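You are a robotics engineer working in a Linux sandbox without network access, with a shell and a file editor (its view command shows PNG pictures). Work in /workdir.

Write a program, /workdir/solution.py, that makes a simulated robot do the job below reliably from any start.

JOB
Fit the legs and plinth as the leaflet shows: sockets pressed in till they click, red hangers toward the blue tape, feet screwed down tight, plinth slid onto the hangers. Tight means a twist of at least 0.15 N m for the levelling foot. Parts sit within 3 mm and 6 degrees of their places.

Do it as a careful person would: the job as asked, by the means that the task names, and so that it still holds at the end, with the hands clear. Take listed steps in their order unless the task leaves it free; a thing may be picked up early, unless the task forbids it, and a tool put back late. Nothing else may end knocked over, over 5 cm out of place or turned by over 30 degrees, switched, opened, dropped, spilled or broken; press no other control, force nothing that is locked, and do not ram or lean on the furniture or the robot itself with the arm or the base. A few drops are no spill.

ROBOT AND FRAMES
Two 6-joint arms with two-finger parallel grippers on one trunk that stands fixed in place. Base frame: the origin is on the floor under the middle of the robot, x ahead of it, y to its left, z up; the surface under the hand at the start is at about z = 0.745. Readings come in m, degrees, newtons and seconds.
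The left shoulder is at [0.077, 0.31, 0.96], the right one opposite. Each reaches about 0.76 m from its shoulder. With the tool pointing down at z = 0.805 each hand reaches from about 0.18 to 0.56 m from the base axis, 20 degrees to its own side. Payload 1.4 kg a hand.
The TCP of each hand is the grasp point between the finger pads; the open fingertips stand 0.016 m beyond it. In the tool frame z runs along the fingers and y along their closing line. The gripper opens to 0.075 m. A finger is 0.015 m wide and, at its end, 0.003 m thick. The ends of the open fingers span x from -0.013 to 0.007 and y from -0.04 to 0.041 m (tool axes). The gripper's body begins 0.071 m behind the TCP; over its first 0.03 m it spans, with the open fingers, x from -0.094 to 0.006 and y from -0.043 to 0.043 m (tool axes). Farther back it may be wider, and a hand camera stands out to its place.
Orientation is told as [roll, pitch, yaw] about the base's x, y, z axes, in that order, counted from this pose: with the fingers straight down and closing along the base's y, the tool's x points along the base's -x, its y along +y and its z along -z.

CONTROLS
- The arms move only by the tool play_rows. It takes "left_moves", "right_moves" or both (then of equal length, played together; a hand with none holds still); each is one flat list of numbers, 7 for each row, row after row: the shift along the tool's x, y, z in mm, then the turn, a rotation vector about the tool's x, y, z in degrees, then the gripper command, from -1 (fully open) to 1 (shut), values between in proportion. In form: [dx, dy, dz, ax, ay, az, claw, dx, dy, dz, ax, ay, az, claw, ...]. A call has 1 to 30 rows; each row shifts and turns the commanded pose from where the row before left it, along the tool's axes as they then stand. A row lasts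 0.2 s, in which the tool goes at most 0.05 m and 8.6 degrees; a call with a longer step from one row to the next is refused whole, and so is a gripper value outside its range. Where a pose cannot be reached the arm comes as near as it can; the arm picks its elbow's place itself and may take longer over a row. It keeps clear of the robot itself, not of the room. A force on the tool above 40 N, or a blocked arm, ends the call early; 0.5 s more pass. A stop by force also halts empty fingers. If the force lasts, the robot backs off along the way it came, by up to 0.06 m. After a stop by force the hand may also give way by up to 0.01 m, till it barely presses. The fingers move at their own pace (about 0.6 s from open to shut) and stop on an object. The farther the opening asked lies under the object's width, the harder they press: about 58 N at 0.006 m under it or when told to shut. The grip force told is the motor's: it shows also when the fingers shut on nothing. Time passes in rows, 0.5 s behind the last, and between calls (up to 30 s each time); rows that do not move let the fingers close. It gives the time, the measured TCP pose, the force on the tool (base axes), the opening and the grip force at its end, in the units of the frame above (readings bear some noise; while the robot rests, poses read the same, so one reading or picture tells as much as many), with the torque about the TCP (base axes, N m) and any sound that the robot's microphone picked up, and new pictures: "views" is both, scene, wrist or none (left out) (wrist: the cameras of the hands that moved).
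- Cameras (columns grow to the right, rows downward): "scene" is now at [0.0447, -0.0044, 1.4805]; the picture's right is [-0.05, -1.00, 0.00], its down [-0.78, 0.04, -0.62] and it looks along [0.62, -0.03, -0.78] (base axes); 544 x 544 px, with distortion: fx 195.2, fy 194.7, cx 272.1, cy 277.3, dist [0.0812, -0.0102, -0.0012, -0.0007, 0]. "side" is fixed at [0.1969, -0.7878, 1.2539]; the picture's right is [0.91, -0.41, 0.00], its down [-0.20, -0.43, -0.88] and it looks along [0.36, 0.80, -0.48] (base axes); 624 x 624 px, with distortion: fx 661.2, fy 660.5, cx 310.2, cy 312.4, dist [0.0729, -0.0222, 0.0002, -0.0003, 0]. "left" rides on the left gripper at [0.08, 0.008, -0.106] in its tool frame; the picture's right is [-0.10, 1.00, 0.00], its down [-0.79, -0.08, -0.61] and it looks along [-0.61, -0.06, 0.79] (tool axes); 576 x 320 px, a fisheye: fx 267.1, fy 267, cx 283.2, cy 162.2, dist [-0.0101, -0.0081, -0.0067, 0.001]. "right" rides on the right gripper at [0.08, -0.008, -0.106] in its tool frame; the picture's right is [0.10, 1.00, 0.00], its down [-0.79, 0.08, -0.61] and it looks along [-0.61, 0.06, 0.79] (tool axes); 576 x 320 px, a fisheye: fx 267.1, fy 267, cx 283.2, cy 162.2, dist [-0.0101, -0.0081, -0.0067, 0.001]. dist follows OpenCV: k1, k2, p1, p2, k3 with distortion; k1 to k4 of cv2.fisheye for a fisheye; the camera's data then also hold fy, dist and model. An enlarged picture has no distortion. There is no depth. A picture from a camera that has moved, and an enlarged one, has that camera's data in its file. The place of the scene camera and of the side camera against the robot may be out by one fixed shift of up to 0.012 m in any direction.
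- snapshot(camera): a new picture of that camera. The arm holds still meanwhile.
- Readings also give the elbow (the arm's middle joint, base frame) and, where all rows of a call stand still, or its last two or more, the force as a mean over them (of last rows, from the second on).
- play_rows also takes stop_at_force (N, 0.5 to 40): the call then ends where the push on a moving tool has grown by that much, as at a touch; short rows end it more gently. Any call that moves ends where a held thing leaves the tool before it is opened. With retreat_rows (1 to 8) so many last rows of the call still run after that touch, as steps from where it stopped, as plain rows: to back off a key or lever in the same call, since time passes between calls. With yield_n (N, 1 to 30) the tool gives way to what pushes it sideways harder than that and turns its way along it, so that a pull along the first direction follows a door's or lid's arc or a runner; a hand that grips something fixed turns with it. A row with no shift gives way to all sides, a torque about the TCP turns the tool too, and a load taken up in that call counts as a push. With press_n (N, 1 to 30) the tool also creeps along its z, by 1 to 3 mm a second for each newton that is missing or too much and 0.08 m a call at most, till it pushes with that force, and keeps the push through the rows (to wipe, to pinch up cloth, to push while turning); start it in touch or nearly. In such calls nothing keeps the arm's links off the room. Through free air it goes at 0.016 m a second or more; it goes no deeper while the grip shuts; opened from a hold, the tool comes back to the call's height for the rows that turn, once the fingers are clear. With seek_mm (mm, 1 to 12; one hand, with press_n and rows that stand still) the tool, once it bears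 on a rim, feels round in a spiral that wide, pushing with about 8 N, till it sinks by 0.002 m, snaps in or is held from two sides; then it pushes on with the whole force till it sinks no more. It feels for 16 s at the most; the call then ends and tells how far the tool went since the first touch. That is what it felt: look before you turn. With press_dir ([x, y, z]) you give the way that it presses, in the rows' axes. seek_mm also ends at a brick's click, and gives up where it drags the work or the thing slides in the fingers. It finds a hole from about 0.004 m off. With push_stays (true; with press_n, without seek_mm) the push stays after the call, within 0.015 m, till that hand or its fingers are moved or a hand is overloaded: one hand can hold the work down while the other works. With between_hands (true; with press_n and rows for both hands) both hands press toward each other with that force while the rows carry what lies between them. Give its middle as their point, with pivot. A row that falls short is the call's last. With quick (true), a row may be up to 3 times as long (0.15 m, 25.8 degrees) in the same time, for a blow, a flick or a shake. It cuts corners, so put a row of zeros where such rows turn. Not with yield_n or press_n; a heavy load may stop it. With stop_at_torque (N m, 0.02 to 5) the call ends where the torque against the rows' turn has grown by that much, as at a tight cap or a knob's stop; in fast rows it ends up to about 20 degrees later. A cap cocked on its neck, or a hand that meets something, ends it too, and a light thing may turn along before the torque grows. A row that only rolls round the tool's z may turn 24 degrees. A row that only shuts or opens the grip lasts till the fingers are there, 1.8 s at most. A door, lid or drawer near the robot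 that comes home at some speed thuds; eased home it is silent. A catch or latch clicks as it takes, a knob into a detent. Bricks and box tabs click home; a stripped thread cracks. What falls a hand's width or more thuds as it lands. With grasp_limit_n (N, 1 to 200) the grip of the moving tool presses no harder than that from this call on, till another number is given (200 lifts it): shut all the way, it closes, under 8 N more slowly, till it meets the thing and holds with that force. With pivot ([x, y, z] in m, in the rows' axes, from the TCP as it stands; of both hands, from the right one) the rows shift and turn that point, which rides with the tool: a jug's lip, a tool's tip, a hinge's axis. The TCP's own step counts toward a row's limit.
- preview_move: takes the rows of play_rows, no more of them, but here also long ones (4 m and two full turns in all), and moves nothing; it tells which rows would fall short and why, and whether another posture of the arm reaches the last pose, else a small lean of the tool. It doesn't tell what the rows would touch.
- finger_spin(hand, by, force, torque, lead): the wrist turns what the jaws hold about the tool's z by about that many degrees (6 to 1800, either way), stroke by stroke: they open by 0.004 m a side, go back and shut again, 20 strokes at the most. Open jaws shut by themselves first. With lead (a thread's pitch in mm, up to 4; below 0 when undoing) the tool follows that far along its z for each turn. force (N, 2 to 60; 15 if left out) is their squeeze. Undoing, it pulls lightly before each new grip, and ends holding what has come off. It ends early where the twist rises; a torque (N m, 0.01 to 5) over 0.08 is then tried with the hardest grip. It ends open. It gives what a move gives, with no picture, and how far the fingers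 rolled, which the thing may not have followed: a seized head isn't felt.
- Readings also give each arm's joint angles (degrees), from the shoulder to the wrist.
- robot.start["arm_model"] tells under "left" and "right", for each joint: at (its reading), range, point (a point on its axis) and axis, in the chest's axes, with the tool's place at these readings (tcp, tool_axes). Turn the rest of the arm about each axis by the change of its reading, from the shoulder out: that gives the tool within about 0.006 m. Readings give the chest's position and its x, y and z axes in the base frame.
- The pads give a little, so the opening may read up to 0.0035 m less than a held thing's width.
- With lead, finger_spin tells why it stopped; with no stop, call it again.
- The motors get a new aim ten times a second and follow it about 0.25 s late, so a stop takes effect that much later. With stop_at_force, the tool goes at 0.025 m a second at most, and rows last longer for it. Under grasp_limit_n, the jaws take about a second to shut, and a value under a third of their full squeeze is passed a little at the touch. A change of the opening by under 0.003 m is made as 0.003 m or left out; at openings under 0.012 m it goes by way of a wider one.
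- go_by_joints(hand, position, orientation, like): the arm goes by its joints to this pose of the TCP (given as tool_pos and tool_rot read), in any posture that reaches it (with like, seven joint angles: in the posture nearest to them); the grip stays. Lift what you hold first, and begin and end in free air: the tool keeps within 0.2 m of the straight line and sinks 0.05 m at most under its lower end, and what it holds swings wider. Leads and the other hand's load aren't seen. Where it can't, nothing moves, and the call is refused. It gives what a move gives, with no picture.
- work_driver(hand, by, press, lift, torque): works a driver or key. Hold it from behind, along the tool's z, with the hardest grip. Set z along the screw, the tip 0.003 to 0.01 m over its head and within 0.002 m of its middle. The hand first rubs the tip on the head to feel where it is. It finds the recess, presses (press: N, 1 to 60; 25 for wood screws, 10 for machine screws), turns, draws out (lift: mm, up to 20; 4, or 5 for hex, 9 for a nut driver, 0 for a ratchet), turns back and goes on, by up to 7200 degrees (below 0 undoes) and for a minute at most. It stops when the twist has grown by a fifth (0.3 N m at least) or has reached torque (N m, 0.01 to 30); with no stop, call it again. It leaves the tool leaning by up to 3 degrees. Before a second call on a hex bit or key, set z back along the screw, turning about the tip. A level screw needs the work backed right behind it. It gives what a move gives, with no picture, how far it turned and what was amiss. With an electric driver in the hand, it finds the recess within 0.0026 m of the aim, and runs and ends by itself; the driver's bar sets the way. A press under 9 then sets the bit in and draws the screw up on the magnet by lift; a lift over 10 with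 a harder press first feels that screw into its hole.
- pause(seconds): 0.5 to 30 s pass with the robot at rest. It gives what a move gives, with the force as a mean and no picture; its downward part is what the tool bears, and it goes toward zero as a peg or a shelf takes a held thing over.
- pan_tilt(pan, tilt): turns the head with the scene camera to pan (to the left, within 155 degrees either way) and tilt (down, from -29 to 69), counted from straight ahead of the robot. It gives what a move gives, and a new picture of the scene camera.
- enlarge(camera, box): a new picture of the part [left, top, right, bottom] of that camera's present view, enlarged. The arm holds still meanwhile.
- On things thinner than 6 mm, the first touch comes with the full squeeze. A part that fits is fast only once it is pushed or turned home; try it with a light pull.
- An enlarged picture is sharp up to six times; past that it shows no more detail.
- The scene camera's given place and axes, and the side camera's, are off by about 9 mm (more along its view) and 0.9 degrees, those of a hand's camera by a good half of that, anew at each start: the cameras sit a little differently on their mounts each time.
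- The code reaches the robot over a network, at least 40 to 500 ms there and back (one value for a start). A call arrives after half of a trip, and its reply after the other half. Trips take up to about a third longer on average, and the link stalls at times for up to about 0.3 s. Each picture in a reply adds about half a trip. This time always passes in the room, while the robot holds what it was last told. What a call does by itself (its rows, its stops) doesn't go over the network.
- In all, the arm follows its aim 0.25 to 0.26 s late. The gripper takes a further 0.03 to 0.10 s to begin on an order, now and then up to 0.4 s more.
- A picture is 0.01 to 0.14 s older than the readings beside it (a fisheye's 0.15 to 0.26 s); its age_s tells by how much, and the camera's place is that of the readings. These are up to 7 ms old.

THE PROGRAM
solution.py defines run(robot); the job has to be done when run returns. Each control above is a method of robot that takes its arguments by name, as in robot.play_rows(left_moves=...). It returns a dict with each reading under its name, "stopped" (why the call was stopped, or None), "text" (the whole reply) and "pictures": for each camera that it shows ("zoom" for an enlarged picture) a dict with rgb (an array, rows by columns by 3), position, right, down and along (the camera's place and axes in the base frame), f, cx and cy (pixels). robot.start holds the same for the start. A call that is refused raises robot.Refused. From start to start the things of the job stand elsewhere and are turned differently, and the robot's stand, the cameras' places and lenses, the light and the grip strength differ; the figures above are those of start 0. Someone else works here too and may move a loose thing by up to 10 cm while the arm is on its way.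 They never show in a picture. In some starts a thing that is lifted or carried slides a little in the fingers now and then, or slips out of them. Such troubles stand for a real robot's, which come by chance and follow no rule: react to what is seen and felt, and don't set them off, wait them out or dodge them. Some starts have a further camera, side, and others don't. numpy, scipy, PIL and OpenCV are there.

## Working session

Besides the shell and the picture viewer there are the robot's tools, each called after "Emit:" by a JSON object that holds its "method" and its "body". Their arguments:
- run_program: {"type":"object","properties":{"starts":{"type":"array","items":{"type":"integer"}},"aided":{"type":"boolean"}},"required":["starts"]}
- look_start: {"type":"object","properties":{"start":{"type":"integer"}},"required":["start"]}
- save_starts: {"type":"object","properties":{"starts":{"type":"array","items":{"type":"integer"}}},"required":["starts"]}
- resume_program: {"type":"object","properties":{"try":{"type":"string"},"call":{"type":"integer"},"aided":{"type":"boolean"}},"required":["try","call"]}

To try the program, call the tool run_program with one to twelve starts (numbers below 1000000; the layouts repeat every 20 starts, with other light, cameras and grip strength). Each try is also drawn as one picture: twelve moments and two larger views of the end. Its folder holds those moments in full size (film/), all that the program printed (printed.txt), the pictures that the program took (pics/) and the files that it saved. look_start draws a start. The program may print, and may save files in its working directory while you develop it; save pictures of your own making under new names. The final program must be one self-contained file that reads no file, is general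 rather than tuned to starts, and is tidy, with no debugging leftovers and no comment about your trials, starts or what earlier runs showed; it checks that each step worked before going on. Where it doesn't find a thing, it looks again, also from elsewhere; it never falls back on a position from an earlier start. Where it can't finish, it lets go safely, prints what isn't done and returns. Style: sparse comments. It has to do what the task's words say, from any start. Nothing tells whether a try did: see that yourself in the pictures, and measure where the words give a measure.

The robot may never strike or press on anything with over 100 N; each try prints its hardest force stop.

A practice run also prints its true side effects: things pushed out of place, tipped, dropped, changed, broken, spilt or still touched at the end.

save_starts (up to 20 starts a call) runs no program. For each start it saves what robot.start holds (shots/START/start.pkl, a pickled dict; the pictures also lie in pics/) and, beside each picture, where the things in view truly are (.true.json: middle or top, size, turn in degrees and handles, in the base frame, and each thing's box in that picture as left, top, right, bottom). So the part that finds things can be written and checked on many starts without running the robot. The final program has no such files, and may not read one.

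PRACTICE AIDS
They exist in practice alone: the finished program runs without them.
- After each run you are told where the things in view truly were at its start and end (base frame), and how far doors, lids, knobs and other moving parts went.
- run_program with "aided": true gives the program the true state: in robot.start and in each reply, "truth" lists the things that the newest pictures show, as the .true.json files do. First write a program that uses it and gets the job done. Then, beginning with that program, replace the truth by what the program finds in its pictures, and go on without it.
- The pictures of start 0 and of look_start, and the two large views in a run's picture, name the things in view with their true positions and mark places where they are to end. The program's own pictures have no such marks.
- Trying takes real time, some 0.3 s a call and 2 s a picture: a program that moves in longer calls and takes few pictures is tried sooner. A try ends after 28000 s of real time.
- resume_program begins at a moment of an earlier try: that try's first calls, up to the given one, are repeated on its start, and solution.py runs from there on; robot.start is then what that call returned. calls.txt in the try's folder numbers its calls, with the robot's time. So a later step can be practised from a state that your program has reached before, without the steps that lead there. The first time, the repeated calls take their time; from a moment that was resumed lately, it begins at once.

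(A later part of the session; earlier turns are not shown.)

```bash
cd /workdir && cat src/h_hands.py
```

```text
# ---------------------------------------------------------------- looking, taking and putting down

# The height at which the hand passes over any loose part, seen or not.
OVER_ALL = 0.875


def viewpoint(target, distance, yaw, lean, cant):
    """The tool pose at which the hand's camera has the target just beside the fingers."""
    T = pointing((0, 0, 0), yaw, lean, cant)
    return moved(T, target - apply(T, np.array([0.08, 0, -0.106]) + distance * np.array([-0.37, 0, 0.93])))


def ready(arm):
    return pointing((0.27, 0.33 * SIDE[arm.hand], 0.98), 10 * SIDE[arm.hand], 8)


def backed(tool, distance):
    """The tool drawn up from a part, with no shift along the fingers' closing line."""
    return moved(tool, unit(UP - tool[:3, 1] * tool[2, 1]) * distance)


def standoff(thing, tool):
    """How far the tool has to rise for its fingertips to be clear of the thing."""
    tips = apply(tool, [[7 * MM, 0, 16 * MM], [-4 * MM, 0, 16 * MM]])[:, 2].min()
    return max(35 * MM, apply(thing.T, thing.kind.shape.corners)[:, 2].max() - tips + 14 * MM)


class Hands:
    """One arm works at a time, while the other waits beside the robot."""

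    def __init__(self, robot):
        self.robot, self.scene = robot, Scene(robot)
        self.arms = [Arm(robot, hand) for hand in SIDE]
        self.plan = Planner(self.scene, self.arms)
        self.arm = self.held = self.H = self.H_taken = self.held_width = None

    def go(self, orders, **options):
        stop = self.arm.play(orders, **options)
        if self.held and self.arm.width < self.held_width - 6 * MM:
            self.held.T, self.held = self.arm.pose @ self.H, None
            raise Trouble("the part has slipped out")
        if stop and stop != "out of reach":
            raise Trouble(stop)

    def glide(self, T, step=15 * MM):
        self.go(line(self.arm.ordered, self.arm.aim(T), step, 6))

    def outline(self):
        """Balls round the hand and what it holds."""
        balls = hand_balls(self.arm.hand, self.arm.width, max(self.arm.width, 0.0375 * (1 - self.arm.claw)))
        if self.held:
            P = apply(self.H, self.held.kind.shape.points[::5])
            balls = np.r_[balls, np.c_[P, np.zeros(len(P))]]
        return balls

    def travel(self, goal):
        arm = self.arm
        for _ in range(3):
            self.go([arm.aim(T) for T in self.plan.way(arm, arm.pose, goal, self.outline(), self.plan.bulk(self.held))])
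            miss = offset(arm.pose, goal)
            if size(miss[:3]) < 20 * MM and size(miss[3:]) < 0.15:
                return
        raise Trouble("the arm cannot get there")

    def park(self, arm):
        side = SIDE[arm.hand]
        if arm is self.arm:
            self.travel(ready(arm))
        arm.play(swing(arm.hand, arm.ordered, pointing((0.1, 0.53 * side, 0.98), 80 * side)))
        self.arm = None

    def use(self, arm):
        if arm is not self.arm:
            if self.arm:
                self.park(self.arm)
            arm.play(swing(arm.hand, arm.ordered, ready(arm)))
            self.arm = arm

    def survey(self):
        if self.arm:
            self.park(self.arm)
        self.scene.survey()
        dbg_scene(self.scene)  #DBG

    def calibrate(self, arm):
        """Finds how the hand's camera sits, from the fingers, and how the arm is bent, from views of the floor."""
        self.use(arm)
        side, board, bulk = SIDE[arm.hand], self.scene.board.T, self.plan.bulk()
        arm.errors, arm.sightings = np.zeros(len(ERROR_SPREAD)), []
        sights = ((35, 20, -0.05, 0.06), (-85, 15, -0.05, 0), (-25, 38, 0.03, -0.03), (-30, 5, -0.08, 0.05))
        changes = np.array(list(itertools.product((0, 0.04, 0.08), (0, -15, 15, 30), (0, -10, 10, 20), (0, -15, 15, -30, 30))))
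        for i, (yaw, lean, dx, dy) in enumerate(sights):
            tools = np.array([viewpoint(board[:3, 3] + [dx, dy * side, 0], 0.25 + d, (yaw + y) * side, lean + a, c)
                              for d, y, a, c in changes])
            cost = np.abs(changes) @ [30, 0.05, 0.1, 0.05] + np.maximum(0, 12 - freedom(arm, tools))
            cost[bulk.room(tools, self.outline(), 0.03) < 0.028] += 50
            self.travel(tools[cost.argmin()])
            if i == 0:
                view = arm.look(around(apply(arm.pose, list(itertools.product([0], (-0.042, 0.042), (0.016, -0.02)))), 0.012))
                view.T = arm.mount
                guesses = deeper([np.eye(4)], view, 3 * MM, range(-9, 10))
                found = search(finger_shape(arm.width), guesses, [view], spread(10, 0.3), (), 16 * MM, 5)
                dbg("fingers", view, finger_shape(arm.width), np.eye(4), found)  #DBG
                arm.mount = inv(found.T) @ arm.mount
            view = arm.look(around(apply(board, BOARD.shape.corners), 0.03))
            shape, blockers = self.scene.assembly(), self.blockers(self.scene.loose)
            found = hunt(shape, board, view, spread(10, 3.5, arm.pose, board), blockers)
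            if not found.good(0.8):
                found = max(found, hunt(shape, board, view, spread(20, 6, arm.pose, board), blockers, 10), key=lambda f: f.merit)
            dbg("calibrate", view, shape, board, found)  #DBG
            if found.good(0.75):
                arm.learn(found.T, board)
        log("errors", arm.errors)  #DBG
        self.park(arm)
        return len(arm.sightings) >= 3

    def blockers(self, things):
        near = [thing.blocker() for thing in things if thing is not self.held and size(thing.middle - self.arm.pose[:3, 3]) < 0.3]
        held = [(self.held.kind.shape.solids, self.arm.pose @ self.H, 1.5 * MM)] if self.held else []
        return [self.arm.blocker()] + held + near

    def locate(self, thing):
        """Finds a loose part from the hand, and its neighbours with it. Returns whether it is there."""
        scene, kind, T = self.scene, thing.kind, thing.T
        view = self.arm.look(around(apply(T, kind.shape.corners), 0.045))
        blockers = self.blockers([other for other in scene.loose + scene.fitted if other is not thing]) + [scene.leaflet.blocker()]
        prior = spread(6, 5)
        found, centre, yaw = Fit(T), pose(None, thing.middle), 3 if kind is PLINTH else 7
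        for guess, tilt in ((scene.settled(kind, T), 1), (T, 6)):
            if not found.good(0.87):
                seen = hunt(kind.shape, guess, view, spread([6, 6, 2.5], [tilt, tilt, yaw], centre, guess), blockers)
                found = max(found, seen, key=lambda f: f.merit)
        if not found.good(0.82) and kind is not PLINTH:
            turns = [R for rest in kind.rests + LEANING[kind] for R in kind.lying(rest, 15)]
            guesses = [scene.grounded(kind.shape, moved(R, thing.middle - apply(R, kind.shape.middle))) for R in turns]
            seen = search(kind.shape, guesses, [view], prior, blockers, 22 * MM, 12)
            found = max(found, seen, key=lambda f: f.support * f.good())
        dbg("locate " + kind.name, view, kind.shape, T, found, blockers)  #DBG
        if not found.good(0.7, 40):
            return False
        flat = kind is PLINTH and abs(T[2, 1]) > 0.5
        thing.T = found.T if flat else nearest_alike(kind, right_way_round(kind, found.T, view, blockers), T)
        for other in scene.loose:
            if other is not thing and view.inside(view.project(other.middle)):
                blockers = self.blockers([t for t in scene.loose + scene.fitted if t is not other])
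                seen = search(other.kind.shape, [other.T] + tilts(other.kind, other.T, 9), [view], prior, blockers, 8 * MM)
                if seen.good(0.85, 60):
                    other.T = seen.T
        return True

    def take(self, move, force=200):
        """Lowers the open hand round a part that it has just seen, and grips."""
        arm, thing = self.arm, move.thing
        tool = thing.T @ move.G
        self.glide(backed(tool, standoff(thing, tool) - 10 * MM))
        arm.settle(backed(tool, standoff(thing, tool) - 10 * MM), 2 * MM, 1)
        self.go(line(arm.ordered, nudged(arm.ordered, offset(arm.pose, tool)), 10 * MM))
        arm.settle(tool, 1.2 * MM, 2)
        miss = inv(arm.pose) @ tool
        arm.grip(0, grasp_limit_n=force)
        log("  take", mmdeg(offset(np.eye(4), miss)), "width", arm.width / MM, move.width / MM)  #DBG
        if not -5 * MM < arm.width - move.width < 3 * MM or size(miss[:3, 3]) > 8 * MM:
            self.open(thing, move.width)
            raise Trouble(f"the {thing.kind.name} is not in the fingers")
        self.held, self.held_width = thing, arm.width
        self.H = self.H_taken = moved(inv(move.G), miss[:3, 3] * [1, 0, 1])

    def over(self, move):
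        tool = move.thing.T @ move.G
        return lifted(move.arm, backed(tool, standoff(move.thing, tool)))

    def hover(self, move):
        self.use(move.arm)
        self.arm.claw = opening(move.width + PLAY)
        self.travel(self.over(move))

    def hidden_share(self, thing, arm, tool):
        others = [other.blocker() for other in self.scene.loose + self.scene.fitted + [self.scene.leaflet] if other is not thing]
        return covered(apply(thing.T, thing.kind.shape.points[::8]), tool @ arm.mount, others).mean()

    def look_out(self, thing, arms):
        """Takes a hand to where its camera has a clear view of the thing. Returns whether one can get there."""
        tools = np.array([viewpoint(thing.middle, distance, yaw, lean, 0)
                          for distance in (0.2, 0.25) for yaw in range(-180, 180, 20) for lean in (-15, 0, 15, 30, 45)])
        if any(map(self.scene.missing, PARTS)):
            tools[:, 2, 3] = np.maximum(tools[:, 2, 3], OVER_ALL)
        options = []
        for arm in arms:
            cost = strain(arm, tools) + crowding(self.plan.bulk().room(tools, hand_balls(arm.hand, 0.03, 0.075), 0.03) - 12 * MM)
            options += [(cost[i] + 30 * self.hidden_share(thing, arm, tools[i]), arm, tools[i]) for i in np.argsort(cost)[:25]]
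        cost, arm, tool = min(options, key=lambda o: o[0])
        if cost < np.inf:
            self.use(arm)
            self.travel(tool)
        return cost < np.inf

    def look_again(self, kind):
        """Checks the loose parts of a kind from close by, and looks for the rest of them."""
        for thing in [thing for thing in self.scene.loose if thing.kind is kind]:
            if self.look_out(thing, self.arms) and not self.locate(thing):
                self.scene.loose.remove(thing)
        self.look_for(kind)

    def look_for(self, *kinds):
        """Looks over the bench from the hands till no part of these kinds is missing."""
        scene = self.scene
        for y, x in itertools.product(np.linspace(0.45, -0.45, 6), (-0.08, 0.12)):
            spot = Thing(SOCKET, scene.tray.T @ shift(x, y))
            if any(map(scene.missing, kinds)) and self.look_out(spot, self.arms):
                scene.find_more(self.arm.look(around(spot.middle, 0.15)), self.arm.blocker())
                dbg_more(scene)  #DBG

    def fetch(self, move):
        """Picks up the part. Returns False if it lies so differently that the move has to be planned anew."""
        thing = move.thing
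        thing.T = move.start
        hidden = self.hidden_share(thing, move.arm, self.over(move)) > 0.4 and self.look_out(thing, [move.arm])
        if not hidden:
            self.hover(move)
        if not self.locate(thing):
            raise Trouble(f"the {thing.kind.name} is not where it was")
        change = offset(move.start @ move.G, thing.T @ move.G)
        balls, bulk = hand_balls(move.arm.hand, move.width, move.width + PLAY), self.plan.bulk(thing)
        if size(change[:3]) > 12 * MM or size(change[3:]) > 0.2 or freedom(self.arm, thing.T @ move.G) < 0:
            return False
        if bulk.room(thing.T @ move.G, balls) < min(0, bulk.room(move.start @ move.G, balls)) - 2 * MM:
            return False
        if hidden:
            self.hover(move)
        self.take(move)
        tool = self.arm.pose
        self.glide(lifted(self.arm, backed(tool, 0.03)), 10 * MM)
        return True

    def in_hand(self, view):
        """Measures how the held part lies between the pads."""
        arm, shape = self.arm, self.held.kind.shape
        T, pad, blockers = arm.pose @ self.H, arm.pose @ PAD, [arm.blocker()]
        scatters = [([3.5, 1.2, 3.5], [1.2, 5, 1.2]), ([7, 1.5, 8], [3, 18, 2])]
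        if self.held.kind is PLINTH and self.held_width < 25 * MM:
            # The camera sees it edge on, so it is only allowed what the pads allow: to sink and to swivel.
            T = arm.pose @ self.H_taken
            pad, scatters = pose(T, pad[:3, 3]), [([0.3, 0.4, 2], [0.1, 2, 0.25]), ([0.5, 0.4, 7], [0.1, 9, 0.25])]
        found = Fit(T)
        for (mm, degrees), keep in zip(scatters, (5, 10)):
            if not found.good(0.78):
                found = max(found, hunt(shape, T, view, spread(mm, degrees, pad, T), blockers, keep), key=lambda f: f.merit)
        dbg("in hand", view, shape, T, found, blockers)  #DBG
        if found.good(0.6):
            self.H = inv(arm.pose) @ found.T

    def held_corners(self):
        return around(apply(self.arm.pose @ self.H, self.held.kind.shape.corners), 0.012)

    def open(self, thing, width):
        """Lets go where the arm stands, with no push left in it, and draws back."""
        arm = self.arm
        arm.play(line(arm.ordered, arm.read, 10 * MM))
        self.held = None
        arm.grip(width + PLAY)
        tool = arm.pose
        off, clear = arm.aim(backed(tool, 0.02)), arm.aim(lifted(arm, backed(tool, standoff(thing, tool))))
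        self.go(line(arm.ordered, off, 8 * MM) + line(off, clear))

    def put_down(self, T):
        arm, thing = self.arm, self.held
        above = raised(T, 0.03) @ inv(self.H)
        self.travel(lifted(arm, above))
        self.in_hand(arm.look(self.held_corners()))
        tool = T @ inv(self.H)
        if freedom(arm, tool) < 0 or self.plan.bulk(thing).room(tool, hand_balls(arm.hand, arm.width, arm.width)) < -4 * MM:
            tool = arm.pose
            T = self.scene.grounded(thing.kind.shape, tool @ self.H)
            tool = T @ inv(self.H)
        self.glide(raised(tool, 7 * MM), 10 * MM)
        arm.settle(raised(tool, 7 * MM), 1.5 * MM, 2)
        down = raised(arm.ordered, -10 * MM)
        self.go(line(arm.ordered, down, 2.5 * MM) + [arm.pushing(down, -UP * force, self.H[:3, 3]) for force in (1, 2, 3, 3)])
        log("  put down", mmdeg(offset(T, arm.pose @ self.H)))  #DBG
        thing.T = raised(arm.pose @ self.H, T[2, 3] - (arm.pose @ self.H)[2, 3])
        widths = self.held_width + np.array([1, 10, 20]) * MM
        room = [self.plan.bulk(thing).room(raised(arm.pose, 5 * MM), hand_balls(arm.hand, w, w + PLAY)) for w in widths[1:]]
        self.open(thing, widths[np.cumprod(np.greater(room, 4 * MM)).sum()])
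        thing.T = self.scene.settled(thing.kind, thing.T, 25)

    def stand_up(self, plinth):
        """Raises the plinth that has fallen on its clips, in which state it is too wide for the fingers."""
        move = self.plan.scoop(plinth)
        if move.cost >= GRAZING:
            raise Trouble("the fallen plinth cannot be reached")
        arm = move.arm
        log("SCOOP", arm.hand, move.cost, move.G[:3, 3], plinth.middle, plinth.T[:3, 2])  #DBG
        self.hover(Move(0, arm, plinth, G=inv(plinth.T) @ scooping(plinth.T, move.G)[0][0], width=SCOOP_WIDTH - PLAY))
        if not self.locate(plinth):
            raise Trouble("the plinth is not where it was")
        if size(offset(move.start @ move.G, plinth.T @ move.G)[:3]) > 12 * MM or not on_clips(plinth):
            return
        (lifting, raising), inward = scooping(plinth.T, move.G), -unit(plinth.T[:3, 2] * [1, 1, 0])
        self.glide(raised(lifting[0], 6 * MM), 8 * MM)
        arm.settle(raised(lifting[0], 6 * MM), 1.5 * MM, 2)
        low = raised(arm.ordered, -12 * MM)
        self.go(line(arm.ordered, low, 2 * MM) + line(low, moved(low, inward * 21 * MM), 2 * MM))
        log("  under", mmdeg(offset(lifting[1], arm.pose)))  #DBG
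        self.go([arm.aim(moved(tool, inward * 3 * MM)) for tool in lifting[1:] for _ in range(2)])
        arm.grip(0, grasp_limit_n=200)
        log("  scooped", mmdeg(offset(lifting[-1], arm.pose)), arm.width / MM)  #DBG
        if not -5 * MM < arm.width - move.width < 4 * MM:
            raise Trouble("the plinth is not in the fingers")
        self.held, self.held_width = plinth, arm.width
        self.H = self.H_taken = inv(move.G)
        self.go([arm.aim(tool) for tool in raising])
        self.set_aside()

    def set_aside(self):
        """Puts the held part down on a free spot, the right way up if that can be done."""
        thing, arm, bulk = self.held, self.arm, self.plan.bulk(self.held)
        kind, best = thing.kind, (np.inf, None)
        grips = Grips(kind, [arm], [(inv(self.H), arm.width, 0)])
        for rests in (kind.rests[:1], kind.steady):
            for T, cost in self.plan.spots(kind, [R for rest in rests for R in kind.lying(rest, 30)], bulk):
                rate = grips.rate(T, bulk).ravel()
                best = min(best, (rate.min() + cost, T @ kind.same[rate.argmin()]), key=lambda b: b[0])
            if best[0] < GRAZING:
                break
        self.put_down(best[1] if best[0] < np.inf else self.scene.grounded(kind.shape, arm.pose @ self.H))
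```

```bash
cd /workdir && cat src/i_job.py
```

```text
# ---------------------------------------------------------------- the job

# To start a part by one corner: that corner's distance from the axis and height (mm), the tilt, how far it is set in (mm),
# and the force that holds it down.
CORNERS = {SOCKET: (24, -10, 7, 2.2, 4.5), POST: (18.4, 0, 10, 6, 3), HANGER: (18.8, 0, 10, -5, 3)}
PITCH, FOOT_WIDTH = 3 * MM, 42.4 * MM
# The twist that makes a foot tight, and the greater one that is ordered, as the joints' friction takes its share (N m).
TIGHT, TWIST = 0.15, 0.55


def hooked(T):
    """Whether the plinth, at T in its seat's axes, has both clips round their hangers and not in front of them."""
    return np.abs(apply(T, [[0.085, 0, 0.035], [-0.085, 0, 0.035]])[:, 1]).max() < 4.2 * MM


class Job(Hands):
    def see_board(self, views, thing):
        """Finds the floor in a wide and a close view, leaving out of it a part whose pose is in doubt."""
        scene, B = self.scene, self.scene.board.T
        shape, blockers = scene.assembly(thing), self.blockers(scene.loose)
        if thing and thing is not self.held:
            blockers.append(thing.blocker(2.5 * MM))
        best, above = Fit(B), blockers + [part.blocker(1.5 * MM) for part in scene.fitted]
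        for prior in (spread(3, 0.8, self.arm.pose, B), spread([12, 12, 3], [0.8, 0.8, 3]), spread([45, 45, 3], [0.8, 0.8, 10])):
            found = fit(shape, hunt(shape, B, views[0], prior, blockers).T, views, spread(3, 0.8), blockers, reaches=(3, 2, 2))
            best = max(best, found, key=lambda f: f.merit)
            bare = fit(BOARD.shape, best.T, views[:1], spread(0.01, 0.01), above, reaches=(2,))
            if bare.good(0.85, 40):
                break
        dbg(f"floor {bare.support:.2f}", views[0], shape, B, best, blockers)  #DBG
        if not (best.good(0.7) or bare.good(0.8, 40)):
            raise Trouble("the floor is not where it was")
        scene.move_board(best.T)
        return best.T

    def see_fitted(self, view, B, place):
        """Fits the part at a place; it may have sunk to its seat, and lean a little."""
        others = [(p.kind.shape.solids, B @ p.at, 0.3 * MM) for p in self.scene.places if p.thing and p is not place]
        blockers = self.blockers(self.scene.loose) + others + [(BOARD.shape.solids, B, -1 * MM)]
        kind, seat = place.kind, B @ place.T
        prior = spread([1.2, 1.2, 2.5 + 0.4 * place.height / MM], 2)
        found = hunt(kind.shape, raised(seat, place.height * 0.7), view, prior, blockers)
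        dbg("fitted " + kind.name, view, kind.shape, seat, found, blockers)  #DBG
        return found

    def look_at(self, place):
        """Looks at a place and measures the held part anew. Returns the floor's pose as the hand sees it, and the close view."""
        seat = self.scene.board.T @ place.T
        axis = seat[:3, 3] + UP * np.array([[BOARD_Z - seat[2, 3]], [TOUCH[place.kind]]])
        parts = [around(apply(seat, place.kind.shape.corners), 0.015)] + ([self.held_corners()] if self.held else [])
        views = [self.arm.look(np.concatenate([around(axis, margin)] + parts)) for margin in (0.13, 0.045)]
        if self.held:
            self.in_hand(views[1])
        return self.see_board(views, place.thing), views[1]

    def approach(self, place):
        """Brings the held part over its place. Returns the seat's pose on the floor, which follows a post that leans."""
        arm, kind = self.arm, place.kind
        for _ in range(3):
            aimed = self.scene.board.T @ place.T @ WAITING[kind] @ inv(self.H)
            self.travel(aimed if kind is PLINTH else lifted(arm, aimed))
            B, view = self.look_at(place)
            seated = B @ place.T @ inv(self.H)
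            room = self.plan.bulk(self.held).room(seated, hand_balls(arm.hand, arm.width, arm.width))
            free = min(freedom(arm, seated), freedom(arm, seated, UP * TOUCH[kind]))
            if free < 0 or room < -5 * MM or angle(seated[:3, 2], -UP) > 72:
                raise Trouble(f"the {kind.name} does not lie in the fingers as it should")
            change = offset(aimed, B @ place.T @ WAITING[kind] @ inv(self.H))
            if size(change[:3]) < 8 * MM and size(change[3:]) < 0.12:
                break
        if place.base is None or place.base.kind is not POST:
            return place.T
        found, foot = self.see_fitted(view, B, place.base), B @ place.base.T
        if found.count > 40 and found.support < 0.5:
            raise Trouble("the post is not in its place")
        if not found.good() or size(off_axis(POST, found.T, foot, view)[:2]) > 4 * MM:
            return place.T
        top = apply(found.T, UP * 0.078)
        ray = top - view.T[:3, 3]
        x, y, _ = apply(inv(foot), top + ray * (apply(foot, UP * 0.078)[2] - top[2]) / ray[2])
        log("  post's top", x / MM, y / MM)  #DBG
        return shift(*np.clip([x, y], -2 * MM, 2 * MM)) @ place.T

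    def poise(self, place, on_floor, start):
        """Brings the held part by sight to `start` in the seat's axes, and returns the seat's pose."""
        seat = self.scene.board.T @ on_floor
        self.glide(raised(seat @ start, 6 * MM) @ inv(self.H), 8 * MM)
        for _ in range(2):
            self.glide(seat @ start @ inv(self.H), 4 * MM)
            self.arm.settle(seat @ start @ inv(self.H), 1 * MM, 2)
            seat = self.look_at(place)[0] @ on_floor
            miss = offset(self.arm.pose @ self.H, seat @ start)
            log("  poised", mmdeg(miss))  #DBG
            if size(miss[:3]) > 15 * MM:
                raise Trouble(f"the {place.kind.name} or the floor has moved")
            if size(miss[:3]) < 3.5 * MM:
                break
        self.arm.settle(seat @ start @ inv(self.H), 0.8 * MM, 2)
        return seat

    def bearing(self, share=0.5):
        """Returns what makes an order from a pose of the held part and a force on a point of it."""
        arm, H = self.arm, self.H
        bias = offset(arm.read, arm.ordered) * share
        return lambda T, force, at=(0, 0, 0): arm.pushing(nudged(arm.aim(T @ inv(H)), bias), force, apply(H, at))

    def height(self, seat):
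        return (inv(seat) @ self.arm.pose @ self.H)[2, 3]

    def start_by_corner(self, place, on_floor, attempt):
        """Dips one corner in with the part tilted, draws it against the sides, and sets the part upright."""
        kind = place.kind
        radius, low, tilt, inset, weight = CORNERS[kind]

        def at(d, degrees, share, depth):
            corner, R = (d * radius + UP * low) * MM, turn(np.cross(UP, d) * math.radians(degrees))
            return pose(R, corner - d * inset * share * MM + UP * (TOUCH[kind] - depth * MM)) @ pose(None, -corner)

        ways = [unit([x, y, 0]) for x, y in square(2)]
        tools = np.array([self.scene.board.T @ on_floor @ at(d, tilt, 1, -4) @ inv(self.H) for d in ways])
        room = self.plan.bulk(self.held).room(tools, hand_balls(self.arm.hand, self.arm.width, self.arm.width))
        cost = strain(self.arm, tools) + crowding(room + 2 * MM)
        d = ways[np.argsort(cost)[attempt % max(1, np.sum(cost < cost.min() + 8))]]
        seat = self.poise(place, on_floor, at(d, tilt, 1, -4))
        bear, corner, down = self.bearing(), (d * radius + UP * low) * MM, -UP * weight
        side = seat[:3, :3] @ d * np.sign(inset) * 2.8
        sway = np.cross(UP, side) * (0.45 if kind is SOCKET else 0)
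        rows = [bear(seat @ at(d, tilt, 1, depth), down * t, corner)
                for depth, t in ((-2, 0), (0, 0.2), (1.5, 0.6), (2, 1), (2, 1))]
        rows += [bear(seat @ at(d, tilt, 1 - t, 2), down + side * t + sway * s, corner)
                 for t, s in zip(np.minimum(np.arange(1, 13) / 8, 1), np.tile([1, 1, -1, -1], 3))]
        rows += [bear(seat @ at(d, degrees, 0, 2), down - UP + side, corner) for degrees in np.linspace(tilt, -1, 10)]
        rows += [bear(seat @ at(d, 0, 0, 2 + i * 0.4) @ rot("z", 1.2 * math.sin(i * 1.3)), down - UP + side * t, corner * t)
                 for i, t in enumerate(np.linspace(1, 0, 15))]
        self.go(rows)
        log("  corner", seat[:3, :3] @ d, cost, "lean", angle(self.arm.pose[:3, 2], -UP), "depth", (TOUCH[kind] - self.height(seat)) / MM, mmdeg(offset(seat, self.arm.pose @ self.H)))  #DBG
        return seat, bear, self.height(seat) < TOUCH[kind] - 6.5 * MM or self.seen_in(place, on_floor, 2.3 * MM)

    def start_foot(self, place, on_floor, attempt):
        """Stirs the stem round on the post. It is in when pushes from all sides no longer shift it."""
        seat = self.poise(place, on_floor, shift(z=TOUCH[FOOT] + 4 * MM))
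        bear, touch, tips = self.bearing(), raised(seat, TOUCH[FOOT] - 2 * MM), []
        rows = [bear(raised(touch, z * MM), -UP * force) for z, force in ((4, 0), (2, 0.5), (0, 1.5), (0, 3), (0, 3))]
        rows += [bear(touch, np.array([math.cos(a) * force, math.sin(a) * force, -3]))
                 for a, force in zip(np.arange(24) * 0.8 + attempt, np.linspace(0.8, 2.6, 24))]
        self.go(rows + [bear(touch, -UP * 3)])
        log("  stirred", (TOUCH[FOOT] - self.height(seat)) / MM, mmdeg(offset(seat, self.arm.pose @ self.H)))  #DBG
        for x, y in ((1, 0), (-1, 0), (0, 1), (0, -1)):
            self.go([bear(touch, np.array([x * force, y * force, -1.5])) for force in (0, 1, 2, 3, 3)])
            tips.append((self.arm.pose @ self.H)[:2, 3])
        self.go([bear(touch, -UP * 2)] * 2)
        log("  side test", np.ptp(tips, axis=0) / MM, (TOUCH[FOOT] - self.height(seat)) / MM)  #DBG
        travel = np.ptp(tips, axis=0).max()
        return seat, bear, travel < 7.5 * MM or travel < 12 * MM and self.seen_in(place, on_floor, 0.8 * MM)

    def start_plinth(self, place, on_floor, attempt):
        """Lays the plinth against the hangers, and slides it to and fro on them till the clips drop on."""
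        def at(x, y, depth):
            return shift(x * MM, y * MM, TOUCH[PLINTH] - depth * MM)

        seat = self.poise(place, on_floor, at(0, 2, -5))
        bear, against, middle = self.bearing(1), -seat[:3, 1] * 1.5, (0, 0, 30 * MM)
        rows = [bear(seat @ at(0, 2 - 3.5 * t, -5 + 2 * t), against * t, middle) for t in (0.25, 0.5, 0.75, 1, 1)]
        rows += [bear(seat @ at(0, -1.5, depth), against - UP * force, middle)
                 for depth, force in ((-1, 0.5), (1, 1.5), (3, 2.5), (4, 3), (5, 3))]
        self.go(rows)
        for span in (4, 8, 12):
            log("  plinth", (TOUCH[PLINTH] - self.height(seat)) / MM, mmdeg(offset(seat, self.arm.pose @ self.H)))  #DBG
            if self.height(seat) < TOUCH[PLINTH] - 6 * MM:
                break
            self.go([bear(seat @ at(span * math.sin(a) * (-1)**attempt, -1, 5) @ rot("y", 0.7 * math.sin(3 * a)),
                          against * math.cos(a / 2)**2 - UP * 3, middle) for a in np.linspace(0, 2 * math.pi, 25)])
        return seat, bear, self.seen_in(place, on_floor, 5.5 * MM)

    def seen_in(self, place, on_floor, depth):
        """Whether the held part is seen on the seat's axis, and by `depth` lower than where it first touches."""
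        T = inv(self.look_at(place)[0] @ on_floor) @ self.arm.pose @ self.H
        log("  in?", T[0, 3] / MM, T[1, 3] / MM, (TOUCH[place.kind] - T[2, 3]) / MM, yaw_of(T))  #DBG
        return T[2, 3] < TOUCH[place.kind] - depth and (hooked(T) if place.kind is PLINTH else size(T[:2, 3]) < 3.5 * MM)

    def draw_out(self, place, on_floor, bear):
        """Lifts the held part a little after a miss. Returns whether it has come free."""
        T = self.arm.pose @ self.H
        self.go([bear(raised(T, z) @ rot("z", math.sin(i * 1.3)), UP * 0) for i, z in enumerate(np.linspace(0, 11 * MM, 8))]
                + [bear(raised(T, 11 * MM), UP * 0)])
        return place.kind is not SOCKET or not self.seen_in(place, on_floor, 0.5 * MM)

    def slide_home(self, seat, bear, force):
        """Works the part down to its seat with small wriggles."""
        spin = 0.3 if self.held.kind is PLINTH else 1.0
        heights = np.r_[np.arange(self.height(seat), -2 * MM, -2.5 * MM), [-2 * MM] * 6]
        wriggled = [raised(seat, z) @ rot("z", spin * math.sin(i * 1.3)) @ rot("xy"[i // 4 % 2], 0.6 * math.sin(i * 1.57))
                    for i, z in enumerate(heights)]
        self.go([bear(T, -UP * force) for T in wriggled + [seat]])
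        log("  slid", mmdeg(offset(seat, self.arm.pose @ self.H)))  #DBG

    def press_home(self, seat, bear):
        """Presses harder and harder till the socket clicks. Returns whether it did."""
        arm, last = self.arm, 4
        arm.heard = ""
        for force in (14, 22, 30, 38):
            stop = arm.play([bear(seat, -UP * f) for f in np.linspace(last, force, 4)] + [bear(seat, -UP * force)] * 2)
            log("  press", force, mmdeg(offset(seat, arm.pose @ self.H)), arm.force, stop, arm.heard)  #DBG
            if "snap" in arm.heard or stop:
                break
            last = force
        arm.play(line(arm.ordered, bear(seat, -UP * 2), 10 * MM, 3))
        return "snap" in arm.heard

    def first_turn(self, seat, bear):
        """Turns a foot as far as the hand can go round, so that its thread holds."""
        start = raised(seat, self.height(seat))
        turns = [start @ rot("z", -degrees) for degrees in range(0, 150, 6)]
        tools = np.array(turns) @ inv(self.H)
        room = self.plan.bulk(self.held).room(tools, hand_balls(self.arm.hand, self.arm.width, self.arm.width + PLAY))
        count = max(1, np.cumprod((room > 3 * MM) & (freedom(self.arm, tools) > 5)).sum())
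        self.go([bear(T, -UP * 3) for T in turns[:count]])
        log("  first turn", count * 6, mmdeg(offset(seat, self.arm.pose @ self.H)))  #DBG

    def fit_held(self, place):
        kind, thing = place.kind, self.held
        start = {FOOT: self.start_foot, PLINTH: self.start_plinth}.get(kind, self.start_by_corner)
        on_floor = self.approach(place)
        place.tries = max(1, place.tries)
        for attempt in range(6):
            seat, bear, started = start(place, on_floor, attempt)
            if started or not self.draw_out(place, on_floor, bear):
                break
        else:
            raise Trouble(f"the {kind.name} does not go in")
        self.scene.loose.remove(thing)
        place.fill(thing, self.height(seat))
        self.push_home(place, seat, bear)

    def push_home(self, place, seat, bear):
        thing, clicked = place.thing, False
        if place.kind is SOCKET:
            clicked = self.press_home(seat, bear)
        elif place.kind is FOOT:
            self.first_turn(seat, bear)
        else:
            self.slide_home(seat, bear, 2 + 2 * min(place.tries, 4))
        place.fill(thing, 0 if clicked else self.height(seat))
        place.done = clicked
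        thing.T = self.scene.board.T @ place.at
        self.open(thing, self.held_width + 1 * MM)
        self.inspect(place, clicked)

    def inspect(self, place, clicked):
        """Looks at a part that has been let go at its place, and notes whether it is home."""
        kind, felt = place.kind, place.height
        B, view = self.look_at(place)
        found = self.see_fitted(view, B, place)
        miss, lean = off_axis(kind, found.T, B @ place.T, view), angle(found.T[:3, 2], B[:3, 2])
        log("  inspect", kind.name, miss / MM, "lean", lean, "felt", felt / MM, clicked)  #DBG
        if not found.good(0.55, 20) or not (hooked(inv(B @ place.T) @ found.T) if kind is PLINTH else size(miss[:2]) < 5 * MM):
            raise Trouble(f"the {kind.name} is not seen in its place")
        if kind is SOCKET:
            place.done = miss[2] < (3.5 * MM if clicked else 1 * MM * (place.tries > 1))
        elif kind is not FOOT:
            place.done = min(miss[2], (miss[2] + felt) / 2) < (1.5 + 0.7 * place.tries) * MM and lean < 5
        place.fill(place.thing, 0 if place.done else miss[2])
        self.scene.move_board(B)

    def regrip(self, move):
        """Takes hold of a part that is at its place. Returns the floor's pose as the hand sees it."""
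        place = move.thing.place
        for _ in range(2):
            before = move.thing.T
            self.hover(move)
            B, view = self.look_at(place)
            if size(offset(before, move.thing.T)[:3]) < 8 * MM:
                break
        found = self.see_fitted(view, B, place)
        miss = off_axis(place.kind, found.T, B @ place.T, view)
        if not found.good(0.55, 20) or size(miss[:2]) > 8 * MM:
            raise Trouble(f"the {place.kind.name} is not seen in its place")
        middle = place.kind.shape.middle
        move.thing.T = moved(found.T, apply(B @ place.T, middle) + miss - apply(found.T, middle))
        self.take(move)
        return B

    def finish(self, place):
        """Pushes again on a part that is at its place but not home, or starts it anew if it is not really in."""
        thing = place.thing
        place.tries += 1
        move = self.plan.hold_for(thing, fitting=True)
        if move.cost == np.inf:
            raise Trouble(f"the {place.kind.name} cannot be gripped where it is")
        seat = self.regrip(move) @ place.T
        bear = self.bearing(0)
        if (self.height(seat) > TOUCH[place.kind] - 2 * MM or place.tries % 4 == 0) and self.draw_out(place, place.T, bear):
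            place.clear()
            self.scene.loose.append(thing)
            self.glide(raised(seat, TOUCH[place.kind] + 10 * MM) @ inv(self.H), 4 * MM)
            self.fit_held(place)
        else:
            self.push_home(place, seat, bear)

    def twist(self, more):
        """Twists the held foot while pressing on it, so that the floor stays put. Returns the degrees by which it gives."""
        arm, before = self.arm, self.arm.read
        arm.play(line(arm.ordered, arm.pushing(before, -UP * 10 * more, self.H[:3, 3], -UP * TWIST * more), 12 * MM, 2))
        log("    harder" if more > 1 else "    twist", -math.degrees(offset(before, arm.read)[5]), arm.reply[arm.hand + "_ft_torque"], arm.force, arm.width / MM)  #DBG
        return -math.degrees(offset(before, arm.read)[5])

    def holds_twist(self):
        """Whether the held foot comes to a stand, and then bears well over the twist that makes it tight."""
        self.twist(1)
        if all(self.twist(1) >= 0.6 for _ in range(8)):
            return False
        for _ in range(4):
            self.twist(1.35)
            if self.arm.torque > 3 * TIGHT:
                break
        return self.arm.torque > 2 * TIGHT

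    def wind(self, T, span, near):
        """Turns the held foot through one stroke, slowly when it is near its seat. Returns the turn and whether it is tight."""
        arm, start, tight = self.arm, self.arm.read, False

        def order(degrees, force):
            return arm.pushing(arm.aim(T @ rot("z", -degrees) @ inv(self.H)), -UP * force, self.H[:3, 3])

        if near:
            self.go([order(0, force) for force in (2, 4, 6, 8)])
        stop = arm.play([order(s, 8 if near else 2) for s in np.linspace(0, span, 1 + math.ceil(span / (3 if near else 8)))[1:]],
                        stop_at_torque=0.15 if near else 0.25)
        log("  wound", -math.degrees(offset(start, arm.read)[5]), span, near, stop, arm.reply[arm.hand + "_ft_torque"], arm.width / MM)  #DBG
        if stop and arm.width > FOOT_WIDTH - 6 * MM:
            arm.grip(0, grasp_limit_n=200)
            tight = self.holds_twist()
        return -math.degrees(offset(start, arm.read)[5]), tight

    def screw(self, place):
        """Turns a foot down stroke by stroke till it is seen on its seat and holds against the twist."""
        foot, gaps, sunk, tight, near, before = place.thing, [], 0.0, False, False, None
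        arm, G, span = self.plan.stroke(foot)
        if not span:
            raise Trouble("the foot cannot be turned where it is")
        foot.T = planned = pose(None, foot.T[:3, 3])
        self.hover(Move(0, arm, foot, G=G, width=FOOT_WIDTH))
        self.H = inv(G)
        for _ in range(10 + 1500 // span):
            B, view = self.look_at(place)
            found = self.see_fitted(view, B, place)
            miss = off_axis(FOOT, found.T, B @ place.T, view)
            if not found.good(0.5, 20) or size(miss[:2]) > 6 * MM:
                raise Trouble("the foot is not on its post")
            gaps.append(miss[2] + sunk)
            gap = np.median(gaps[-5:]) - sunk
            dragged = near and wrap(yaw_of(before) - yaw_of(B)) > 8
            log("  stroke: gap", gap / MM, miss / MM, "yaw", yaw_of(B), B[:2, 3], tight, dragged)  #DBG
            place.done = (tight or dragged) and min(gap, miss[2]) < 1.5 * MM
            place.fill(foot, 0 if place.done else gap)
            T, before = pose(None, (B @ place.at)[:3, 3] + miss * [1, 1, 0]), B
            if place.done or size((T - planned)[:2, 3]) > 12 * MM:
                break
            self.go([arm.aim(T @ rot("z", -s) @ G) for s in np.arange(max(0, -math.degrees(offset(T @ G, arm.pose)[5])), 4, -8)])
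            self.glide(T @ G, 10 * MM)
            arm.settle(T @ G, 1.5 * MM, 2)
            near = gap - PITCH * span / 360 < 1 * MM
            arm.grip(0, grasp_limit_n=200 if near else 25)
            if abs(arm.width - FOOT_WIDTH) > 4 * MM:
                raise Trouble("the foot is not in the fingers")
            turned, tight = self.wind(T, span, near)
            sunk += PITCH * turned / 360
            arm.play(line(arm.ordered, arm.read, 10 * MM))
            arm.grip(FOOT_WIDTH + PLAY, grasp_limit_n=200)
        self.scene.move_board(self.scene.board.T)
        self.open(foot, FOOT_WIDTH)

    def carry_out(self, move, place=None):
        log("MOVE", move.arm.hand, move.thing.kind.name, move.cost, move.last, move.start[:3, 3], move.goal[:3, 3], angle((move.start @ move.G)[:3, 2], -UP), angle((move.goal @ move.G)[:3, 2], -UP))  #DBG
        if self.fetch(move):
            if move.last:
                self.fit_held(place)
            else:
                self.put_down(move.goal)

    def shift_board(self):
        """Draws the floor by a fitted part to where the rest of the work is within easy reach, if it is not now."""
        scene, plan = self.scene, self.plan
        for B in plan.better_board():
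            move = cheapest(plan.hold_for(thing, B) for thing in scene.fitted if thing.place.done and thing.kind in (SOCKET, POST))
            way = line(scene.board.T, B, 20 * MM)
            blocking = {thing for T in [scene.board.T] + way for thing in plan.intruders(BOARD, T, 12 * MM)}
            clearing = [plan.out_of_the_way(thing, *way) for thing in blocking]
            if max(m.cost for m in [move] + clearing) >= GRAZING:
                continue
            if clearing:
                self.carry_out(cheapest(clearing))
                return True
            log("DRAG", move.arm.hand, mmdeg(offset(scene.board.T, B)))  #DBG
            arm, start = move.arm, scene.board.T
            self.regrip(move)
            if size(offset(start, scene.board.T)[:3]) < 10 * MM:
                grasped = inv(scene.board.T) @ arm.pose
                self.go([arm.aim(T @ grasped) for T in line(scene.board.T, B, 5 * MM, 1.5)])
                arm.settle(B @ grasped, 4 * MM, 2)
                scene.move_board(arm.pose @ inv(grasped))
                log("  dragged", mmdeg(offset(B, scene.board.T)), arm.force)  #DBG
            self.open(move.thing, move.width)
            self.survey()
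            return True
        return False

    def next_place(self):
        """Near sockets go in first, so that the floor can be drawn by them; of the other parts the far ones."""
        for kind in PARTS:
            todo = [place for place in self.scene.places if place.kind is kind and not place.done]
            if todo:
                return min(todo, key=lambda p: (self.scene.board.T @ p.T)[0, 3] * (1 if kind is SOCKET else -1) - bool(p.thing))
        return None

    def step(self, place, begun):
        """Does one thing toward filling the place. Returns the part that it has begun with, if any."""
        if (not place.thing or place.tries > 1) and sum(p.done for p in self.scene.places) >= 2 and self.shift_board():
            return None
        if place.thing:
            return self.screw(place) if place.kind is FOOT else self.finish(place)
        for thing in self.scene.loose:
            if place.kind is PLINTH and on_clips(thing):
                return self.stand_up(thing)
        move = self.plan.towards(place, begun)
        if move.cost == np.inf:
            raise Trouble(f"no {place.kind.name} can be brought to its place")
        self.carry_out(move, place)
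        return move.thing

    def let_go(self):
        """After trouble: leaves the held part where it is safe, and takes the hand away."""
        arm = self.arm
        if self.held and not self.held.place:
            try:
                self.go(line(arm.ordered, arm.read) + line(arm.read, arm.aim(lifted(arm, arm.pose, arm.pose[2, 3] + 0.03)), 8 * MM))
                return self.set_aside()
            except Trouble:
                log("TROUBLE in let_go", traceback.format_exc()[-60:])  #DBG
                if self.held:
                    below = self.scene.grounded(self.held.kind.shape, arm.pose @ self.H)
                    arm.play(line(arm.ordered, arm.aim(below @ inv(self.H)), 8 * MM), stop_at_force=8)
        if arm:
            arm.play(line(arm.ordered, arm.read, 10 * MM))
            self.held = None
            arm.grip(arm.width + PLAY if arm.claw > 0.9 else arm.width, grasp_limit_n=200)
            arm.play(line(arm.ordered, arm.aim(lifted(arm, backed(arm.pose, 0.05))), 10 * MM))

    def prepare(self, attempt):
        for arm in self.arms:
            self.park(arm)
        if attempt:
            self.robot.pan_tilt(pan=(-1)**attempt * 8, tilt=50)
            self.scene.forget()
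        self.survey()
        before = self.scene.board.T
        learnt = [self.calibrate(arm) for arm in self.arms]
        self.survey()
        if not all(learnt) or size(offset(before, self.scene.board.T) * [1, 1, 1, 0.1, 0.1, 0.1]) > 3 * MM:
            raise Trouble("the hands' cameras do not agree with the head's")

    def work(self):
        prepared, begun, troubles, trouble = False, None, 0, None
        for _ in range(150):
            try:
                if trouble:
                    self.let_go()
                    self.plan.vary(1.5 * (troubles - 1))
                if troubles > 8:
                    break
                if not prepared:
                    self.prepare(troubles)
                    prepared, troubles, trouble = True, 0, None
                    self.look_for(*PARTS)
                if trouble or self.next_place() is None:
                    self.survey()
                place = self.next_place()
                if place is None:
                    return
                if trouble and troubles > 1 and not place.thing:
                    self.look_again(place.kind)
                elif trouble:
                    self.look_for(PLINTH)
                done, trouble = sum(p.done for p in self.scene.places), None
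                begun = self.step(place, begun)
                if sum(p.done for p in self.scene.places) > done:
                    troubles = 0
                    self.plan.vary(0)
            except Exception as error:
                log("TROUBLE", error if isinstance(error, Trouble) else traceback.format_exc())  #DBG
                troubles, trouble = troubles + 1, error
        print("Giving up:", trouble or "no headway")


def run(robot):
    job = Job(robot)
    job.work()
    undone = [place.kind.name for place in job.scene.places if not place.done]
    if undone:
        print("Not done:", ", ".join(f"{undone.count(name)} x {name}" for name in dict.fromkeys(undone)))
```

```bash
cd /workdir && cat mosv.py mkmos.py t70.py tlate.py tsweep.py replay.py; ls mos | head -5; ls mos | wc -l; ls lab | wc -l
```

```text
exec(open('replay.py').read())
def mos(run):
    d=pickle.load(open(f'mos/{run}.pkl','rb'));return View(d,d['T'])
RUNS=sorted(os.path.basename(f)[:-4] for f in glob.glob('mos/*.pkl'))
def grid(ims,path,cols,w):
    ims=[cv2.resize(np.uint8(np.clip(i,0,255)),(w,int(w*i.shape[0]/i.shape[1])),interpolation=cv2.INTER_AREA) for i in ims]
    while len(ims)%cols: ims.append(np.zeros_like(ims[0]))
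    cv2.imwrite(path,np.vstack([np.hstack(ims[i:i+cols]) for i in range(0,len(ims),cols)])[:,:,::-1])
def maskim(m):
    im=np.zeros(m['grey'].shape+(3,),np.uint8)
    for k,c in (('white',(90,90,90)),('grey',(200,200,200)),('green',(0,200,0)),('red',(255,0,0)),('blue',(0,80,255))): im[m[k]]=c
    return im
exec(open('replay.py').read())
def first_mosaic(run):
    R=Replay(run)
    i=next(i for i,r in enumerate(R.rec) if i and r['call']=='snapshot' and 'scene' in r.get('pictures',{}))
    plain=R.get(i)['pictures']['scene'];tiles=[]
    i+=1
    while i<len(R.rec) and R.rec[i]['call']=='enlarge': tiles.append(R.get(i)['pictures']['zoom']);i+=1
    return mosaic([View(t,camera_pose(t)) for t in tiles],lambda P: sample(np.float32(plain['rgb']), pixels(plain, apply(inv(camera_pose(plain)), P))[None])[0])
if __name__=='__main__':
    for d in sorted(glob.glob('runs/02[0-7]_start*')+glob.glob('runs/033_*'))[int(sys.argv[1])::2]:
        run=os.path.basename(d)
        try:
            v=first_mosaic(run)
            pickle.dump(dict(rgb=np.float16(v.rgb),f=v.f,cx=v.centre[0],cy=v.centre[1],T=v.T),open(f'mos/{run}.pkl','wb'))
        except Exception as e: print(run,repr(e))
exec(open('mosv.py').read())
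def check(r):
    v=mos(r);L=pickle.load(open(f'lab/{r}.pkl','rb'));s=Scene(None);s.overview=lambda:v;t0=time.time();s.survey()
    out=[];errs=[];merits=[]
    for k,T in L['things']:
        k=KN[k]
        if k is LEAFLET:
            d=mmdeg(offset(T,s.leaflet.T))
            if size(d[:3])>8 or size(d[3:])>2.5: out.append(f'leaflet {np.round(d)}')
        if k not in PARTS: continue
        c=[(size(x.middle-apply(T,k.shape.middle))/MM,x) for x in s.loose if x.kind is k];e,x=min(c,key=lambda a:a[0]) if c else (999,None)
        a=min(size(mmdeg(offset(T@S,x.T))[3:]) for S in k.same) if x else 0
        if k is FOOT and x: a=angle(T[:3,2],x.T[:3,2])
        errs.append(e);merits.append(x.info[2] if x else 0)
        if e>6 or a>8 or x.info[2]<.68: out.append(f"{k.name} e{e:.0f} a{a:.0f} {(x.info[0],np.round(x.info[1:],2)) if x else ''}")
    print(r,f'{time.time()-t0:.0f}s med {np.median(errs):.1f} min {min(merits):.2f} mean {np.mean(merits):.2f}',*out,sep=' | ',flush=True)
    return s
if __name__=='__main__':
    for r in RUNS[int(sys.argv[1])::2]: check(r)
exec(open('st.py').read());exec(open('replay.py').read())
def log(*a): pass
runs=sorted(os.path.basename(d) for d in glob.glob('runs/02[3457]_start*') if os.path.exists(d+'/states.pkl'))
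for run in runs[int(sys.argv[1])::2]:
    R=Replay(run);S=pickle.load(open(f'runs/{run}/states.pkl','rb'))
    snaps=[i for i,r in enumerate(R.rec) if i and r['call']=='snapshot' and 'scene' in r.get('pictures',{})][2:]
    done=0
    for i in snaps:
        j=i+1
        while j<len(R.rec) and R.rec[j]['call']=='enlarge': j+=1
        if j-1 not in S or done>=int(sys.argv[2]): continue
        job=load(run,j-1);s=job.scene
        if not s.loose: continue
        done+=1
        old=s.loose;s.lengthwise=next((t.T[:3,0] for t in s.things if t.kind is PLINTH),np.zeros(3));s.loose=[];s.robot=R;R.i=i-1;nf=len(s.fitted);t0=time.time()
        try: s.survey()
        except BaseException as e: print(run,i,'EXC',repr(e));continue
        out=[]
        for o in old:
            c=[(size(x.middle-o.middle)/MM,x) for x in s.loose if x.kind is o.kind];e,x=min(c,key=lambda a:a[0]) if c else (999,None)
            a=(angle(o.T[:3,2],x.T[:3,2]) if o.kind is FOOT else min(size(mmdeg(offset(o.T@Q,x.T))[3:]) for Q in o.kind.same)) if x else 0
            if e>7 or a>15 or (o.kind is PLINTH and o.T[2,2]<.9): out.append(f"{o.kind.name} up{o.T[2,2]:.1f} e{e:.0f} a{a:.0f} {(x.info[0],np.round(x.info[1:],2)) if x else ''}")
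        print(run,i,f'{time.time()-t0:.0f}s fitted {nf}->{len(s.fitted)} loose {len(old)}->{len(s.loose)}',*out,sep=' | ',flush=True)
exec(open('mosv.py').read())
def log(*a): pass
dbg=dbg_scene=dbg_more=log
R=Replay('034_start301');job=Job(R);job.prepare(0);s=job.scene;truth=[t for t in s.loose if t.kind is PLINTH][0]
keep=list(s.loose);ims=[]
_ex=Scene.examine;seen=[]
def ex(s,kind,T,view,free,blockers):
    f=_ex(s,kind,T,view,free,blockers);seen.append((round(f.merit,2),round(f.support,2),f.count,np.round(mmdeg(offset(truth.T,f.T)))));return f
Scene.examine=ex
_fp=Scene.find_parts
def fp(s,view,free,*a):
    if len(ims)>=0: m=maskim(s.masks);m[~free]//=3;ims.extend([view.rgb[:,680:],m[:,680:]])
    _fp(s,view,free,*a)
Scene.find_parts=fp
for i in range(52,80):
    r=R.rec[i]
    for a in job.arms:
        if r['call']=='enlarge' and r['args']['camera']==a.hand:
            R.i=i-1;a.note(R.get(i-1));close=a.look(around(apply(a.pose,[0,0,.1]),.1));s.loose=[t for t in keep if t is not truth];seen.clear()
            if a.pose[1,3]>-.2: continue
            s.find_more(close,a.blocker());print(i,a.hand,a.pose[:3,3],'missing',s.missing(PLINTH),sorted(seen,key=lambda x:-x[0])[:2])
grid(ims,'/tmp/a.png',4,450)
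# exec(open('replay.py').read()); R=Replay('021_start141') : answers calls in recorded order
import glob,pickle,re,sys,time,traceback,os
for _f in sorted(glob.glob('/workdir/src/*.py')): exec(compile(open(_f).read(),_f,'exec'))
np.set_printoptions(precision=3,suppress=True,linewidth=200)
def log(*a): print(*a)
def mmdeg(x): return x*np.r_[[1000]*3,[57.3]*3]
def dbg(name,view,shape,T,found,blockers=()): print('   #',name,f'{found.support:.2f}/{found.count}',np.round(mmdeg(offset(T,found.T)),1))
def dbg_scene(s): print('   SURVEY',[s.missing(k) for k in PARTS])
def dbg_more(s): print('    MORE missing',[s.missing(k) for k in PARTS],[(t.kind.name,t.info,t.T[:3,3]) for t in s.loose[-2:] if hasattr(t,'info')])
KN={k.name:k for k in PARTS+(BOARD,TRAY,LEAFLET)}
class End(BaseException): pass
class Replay:
    class Refused(Exception): pass
    def __init__(s,run):
        s.dir=f'/workdir/runs/{run}';s.rec=pickle.load(open(s.dir+'/rec.pkl','rb'));s.i=0;s.names=dict(zip([i for i,r in enumerate(s.rec) if r.get('pictures')],sorted({os.path.basename(f).split('_')[0] for f in glob.glob(s.dir+'/pics/*.png')},key=int)));s.start=s.get(0)
    def get(s,i):
        r=dict(s.rec[i]);r['pictures']={c:dict(p) for c,p in r.get('pictures',{}).items()}
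        for c,p in r['pictures'].items(): p['rgb']=cv2.imread(f'{s.dir}/pics/{s.names[i]}_{c}.png')[:,:,::-1].copy()
        return r
    def __getattr__(s,name):
        def f(**k):
            s.i+=1
            if s.i>=len(s.rec): raise End('end')
            if s.rec[s.i]['call']!=name: raise End(f"call {s.i}: {name} vs {s.rec[s.i]['call']}")
            return s.get(s.i)
        return f
020_start106.pkl
020_start111.pkl
020_start112.pkl
020_start116.pkl
020_start119.pkl
70
70
```

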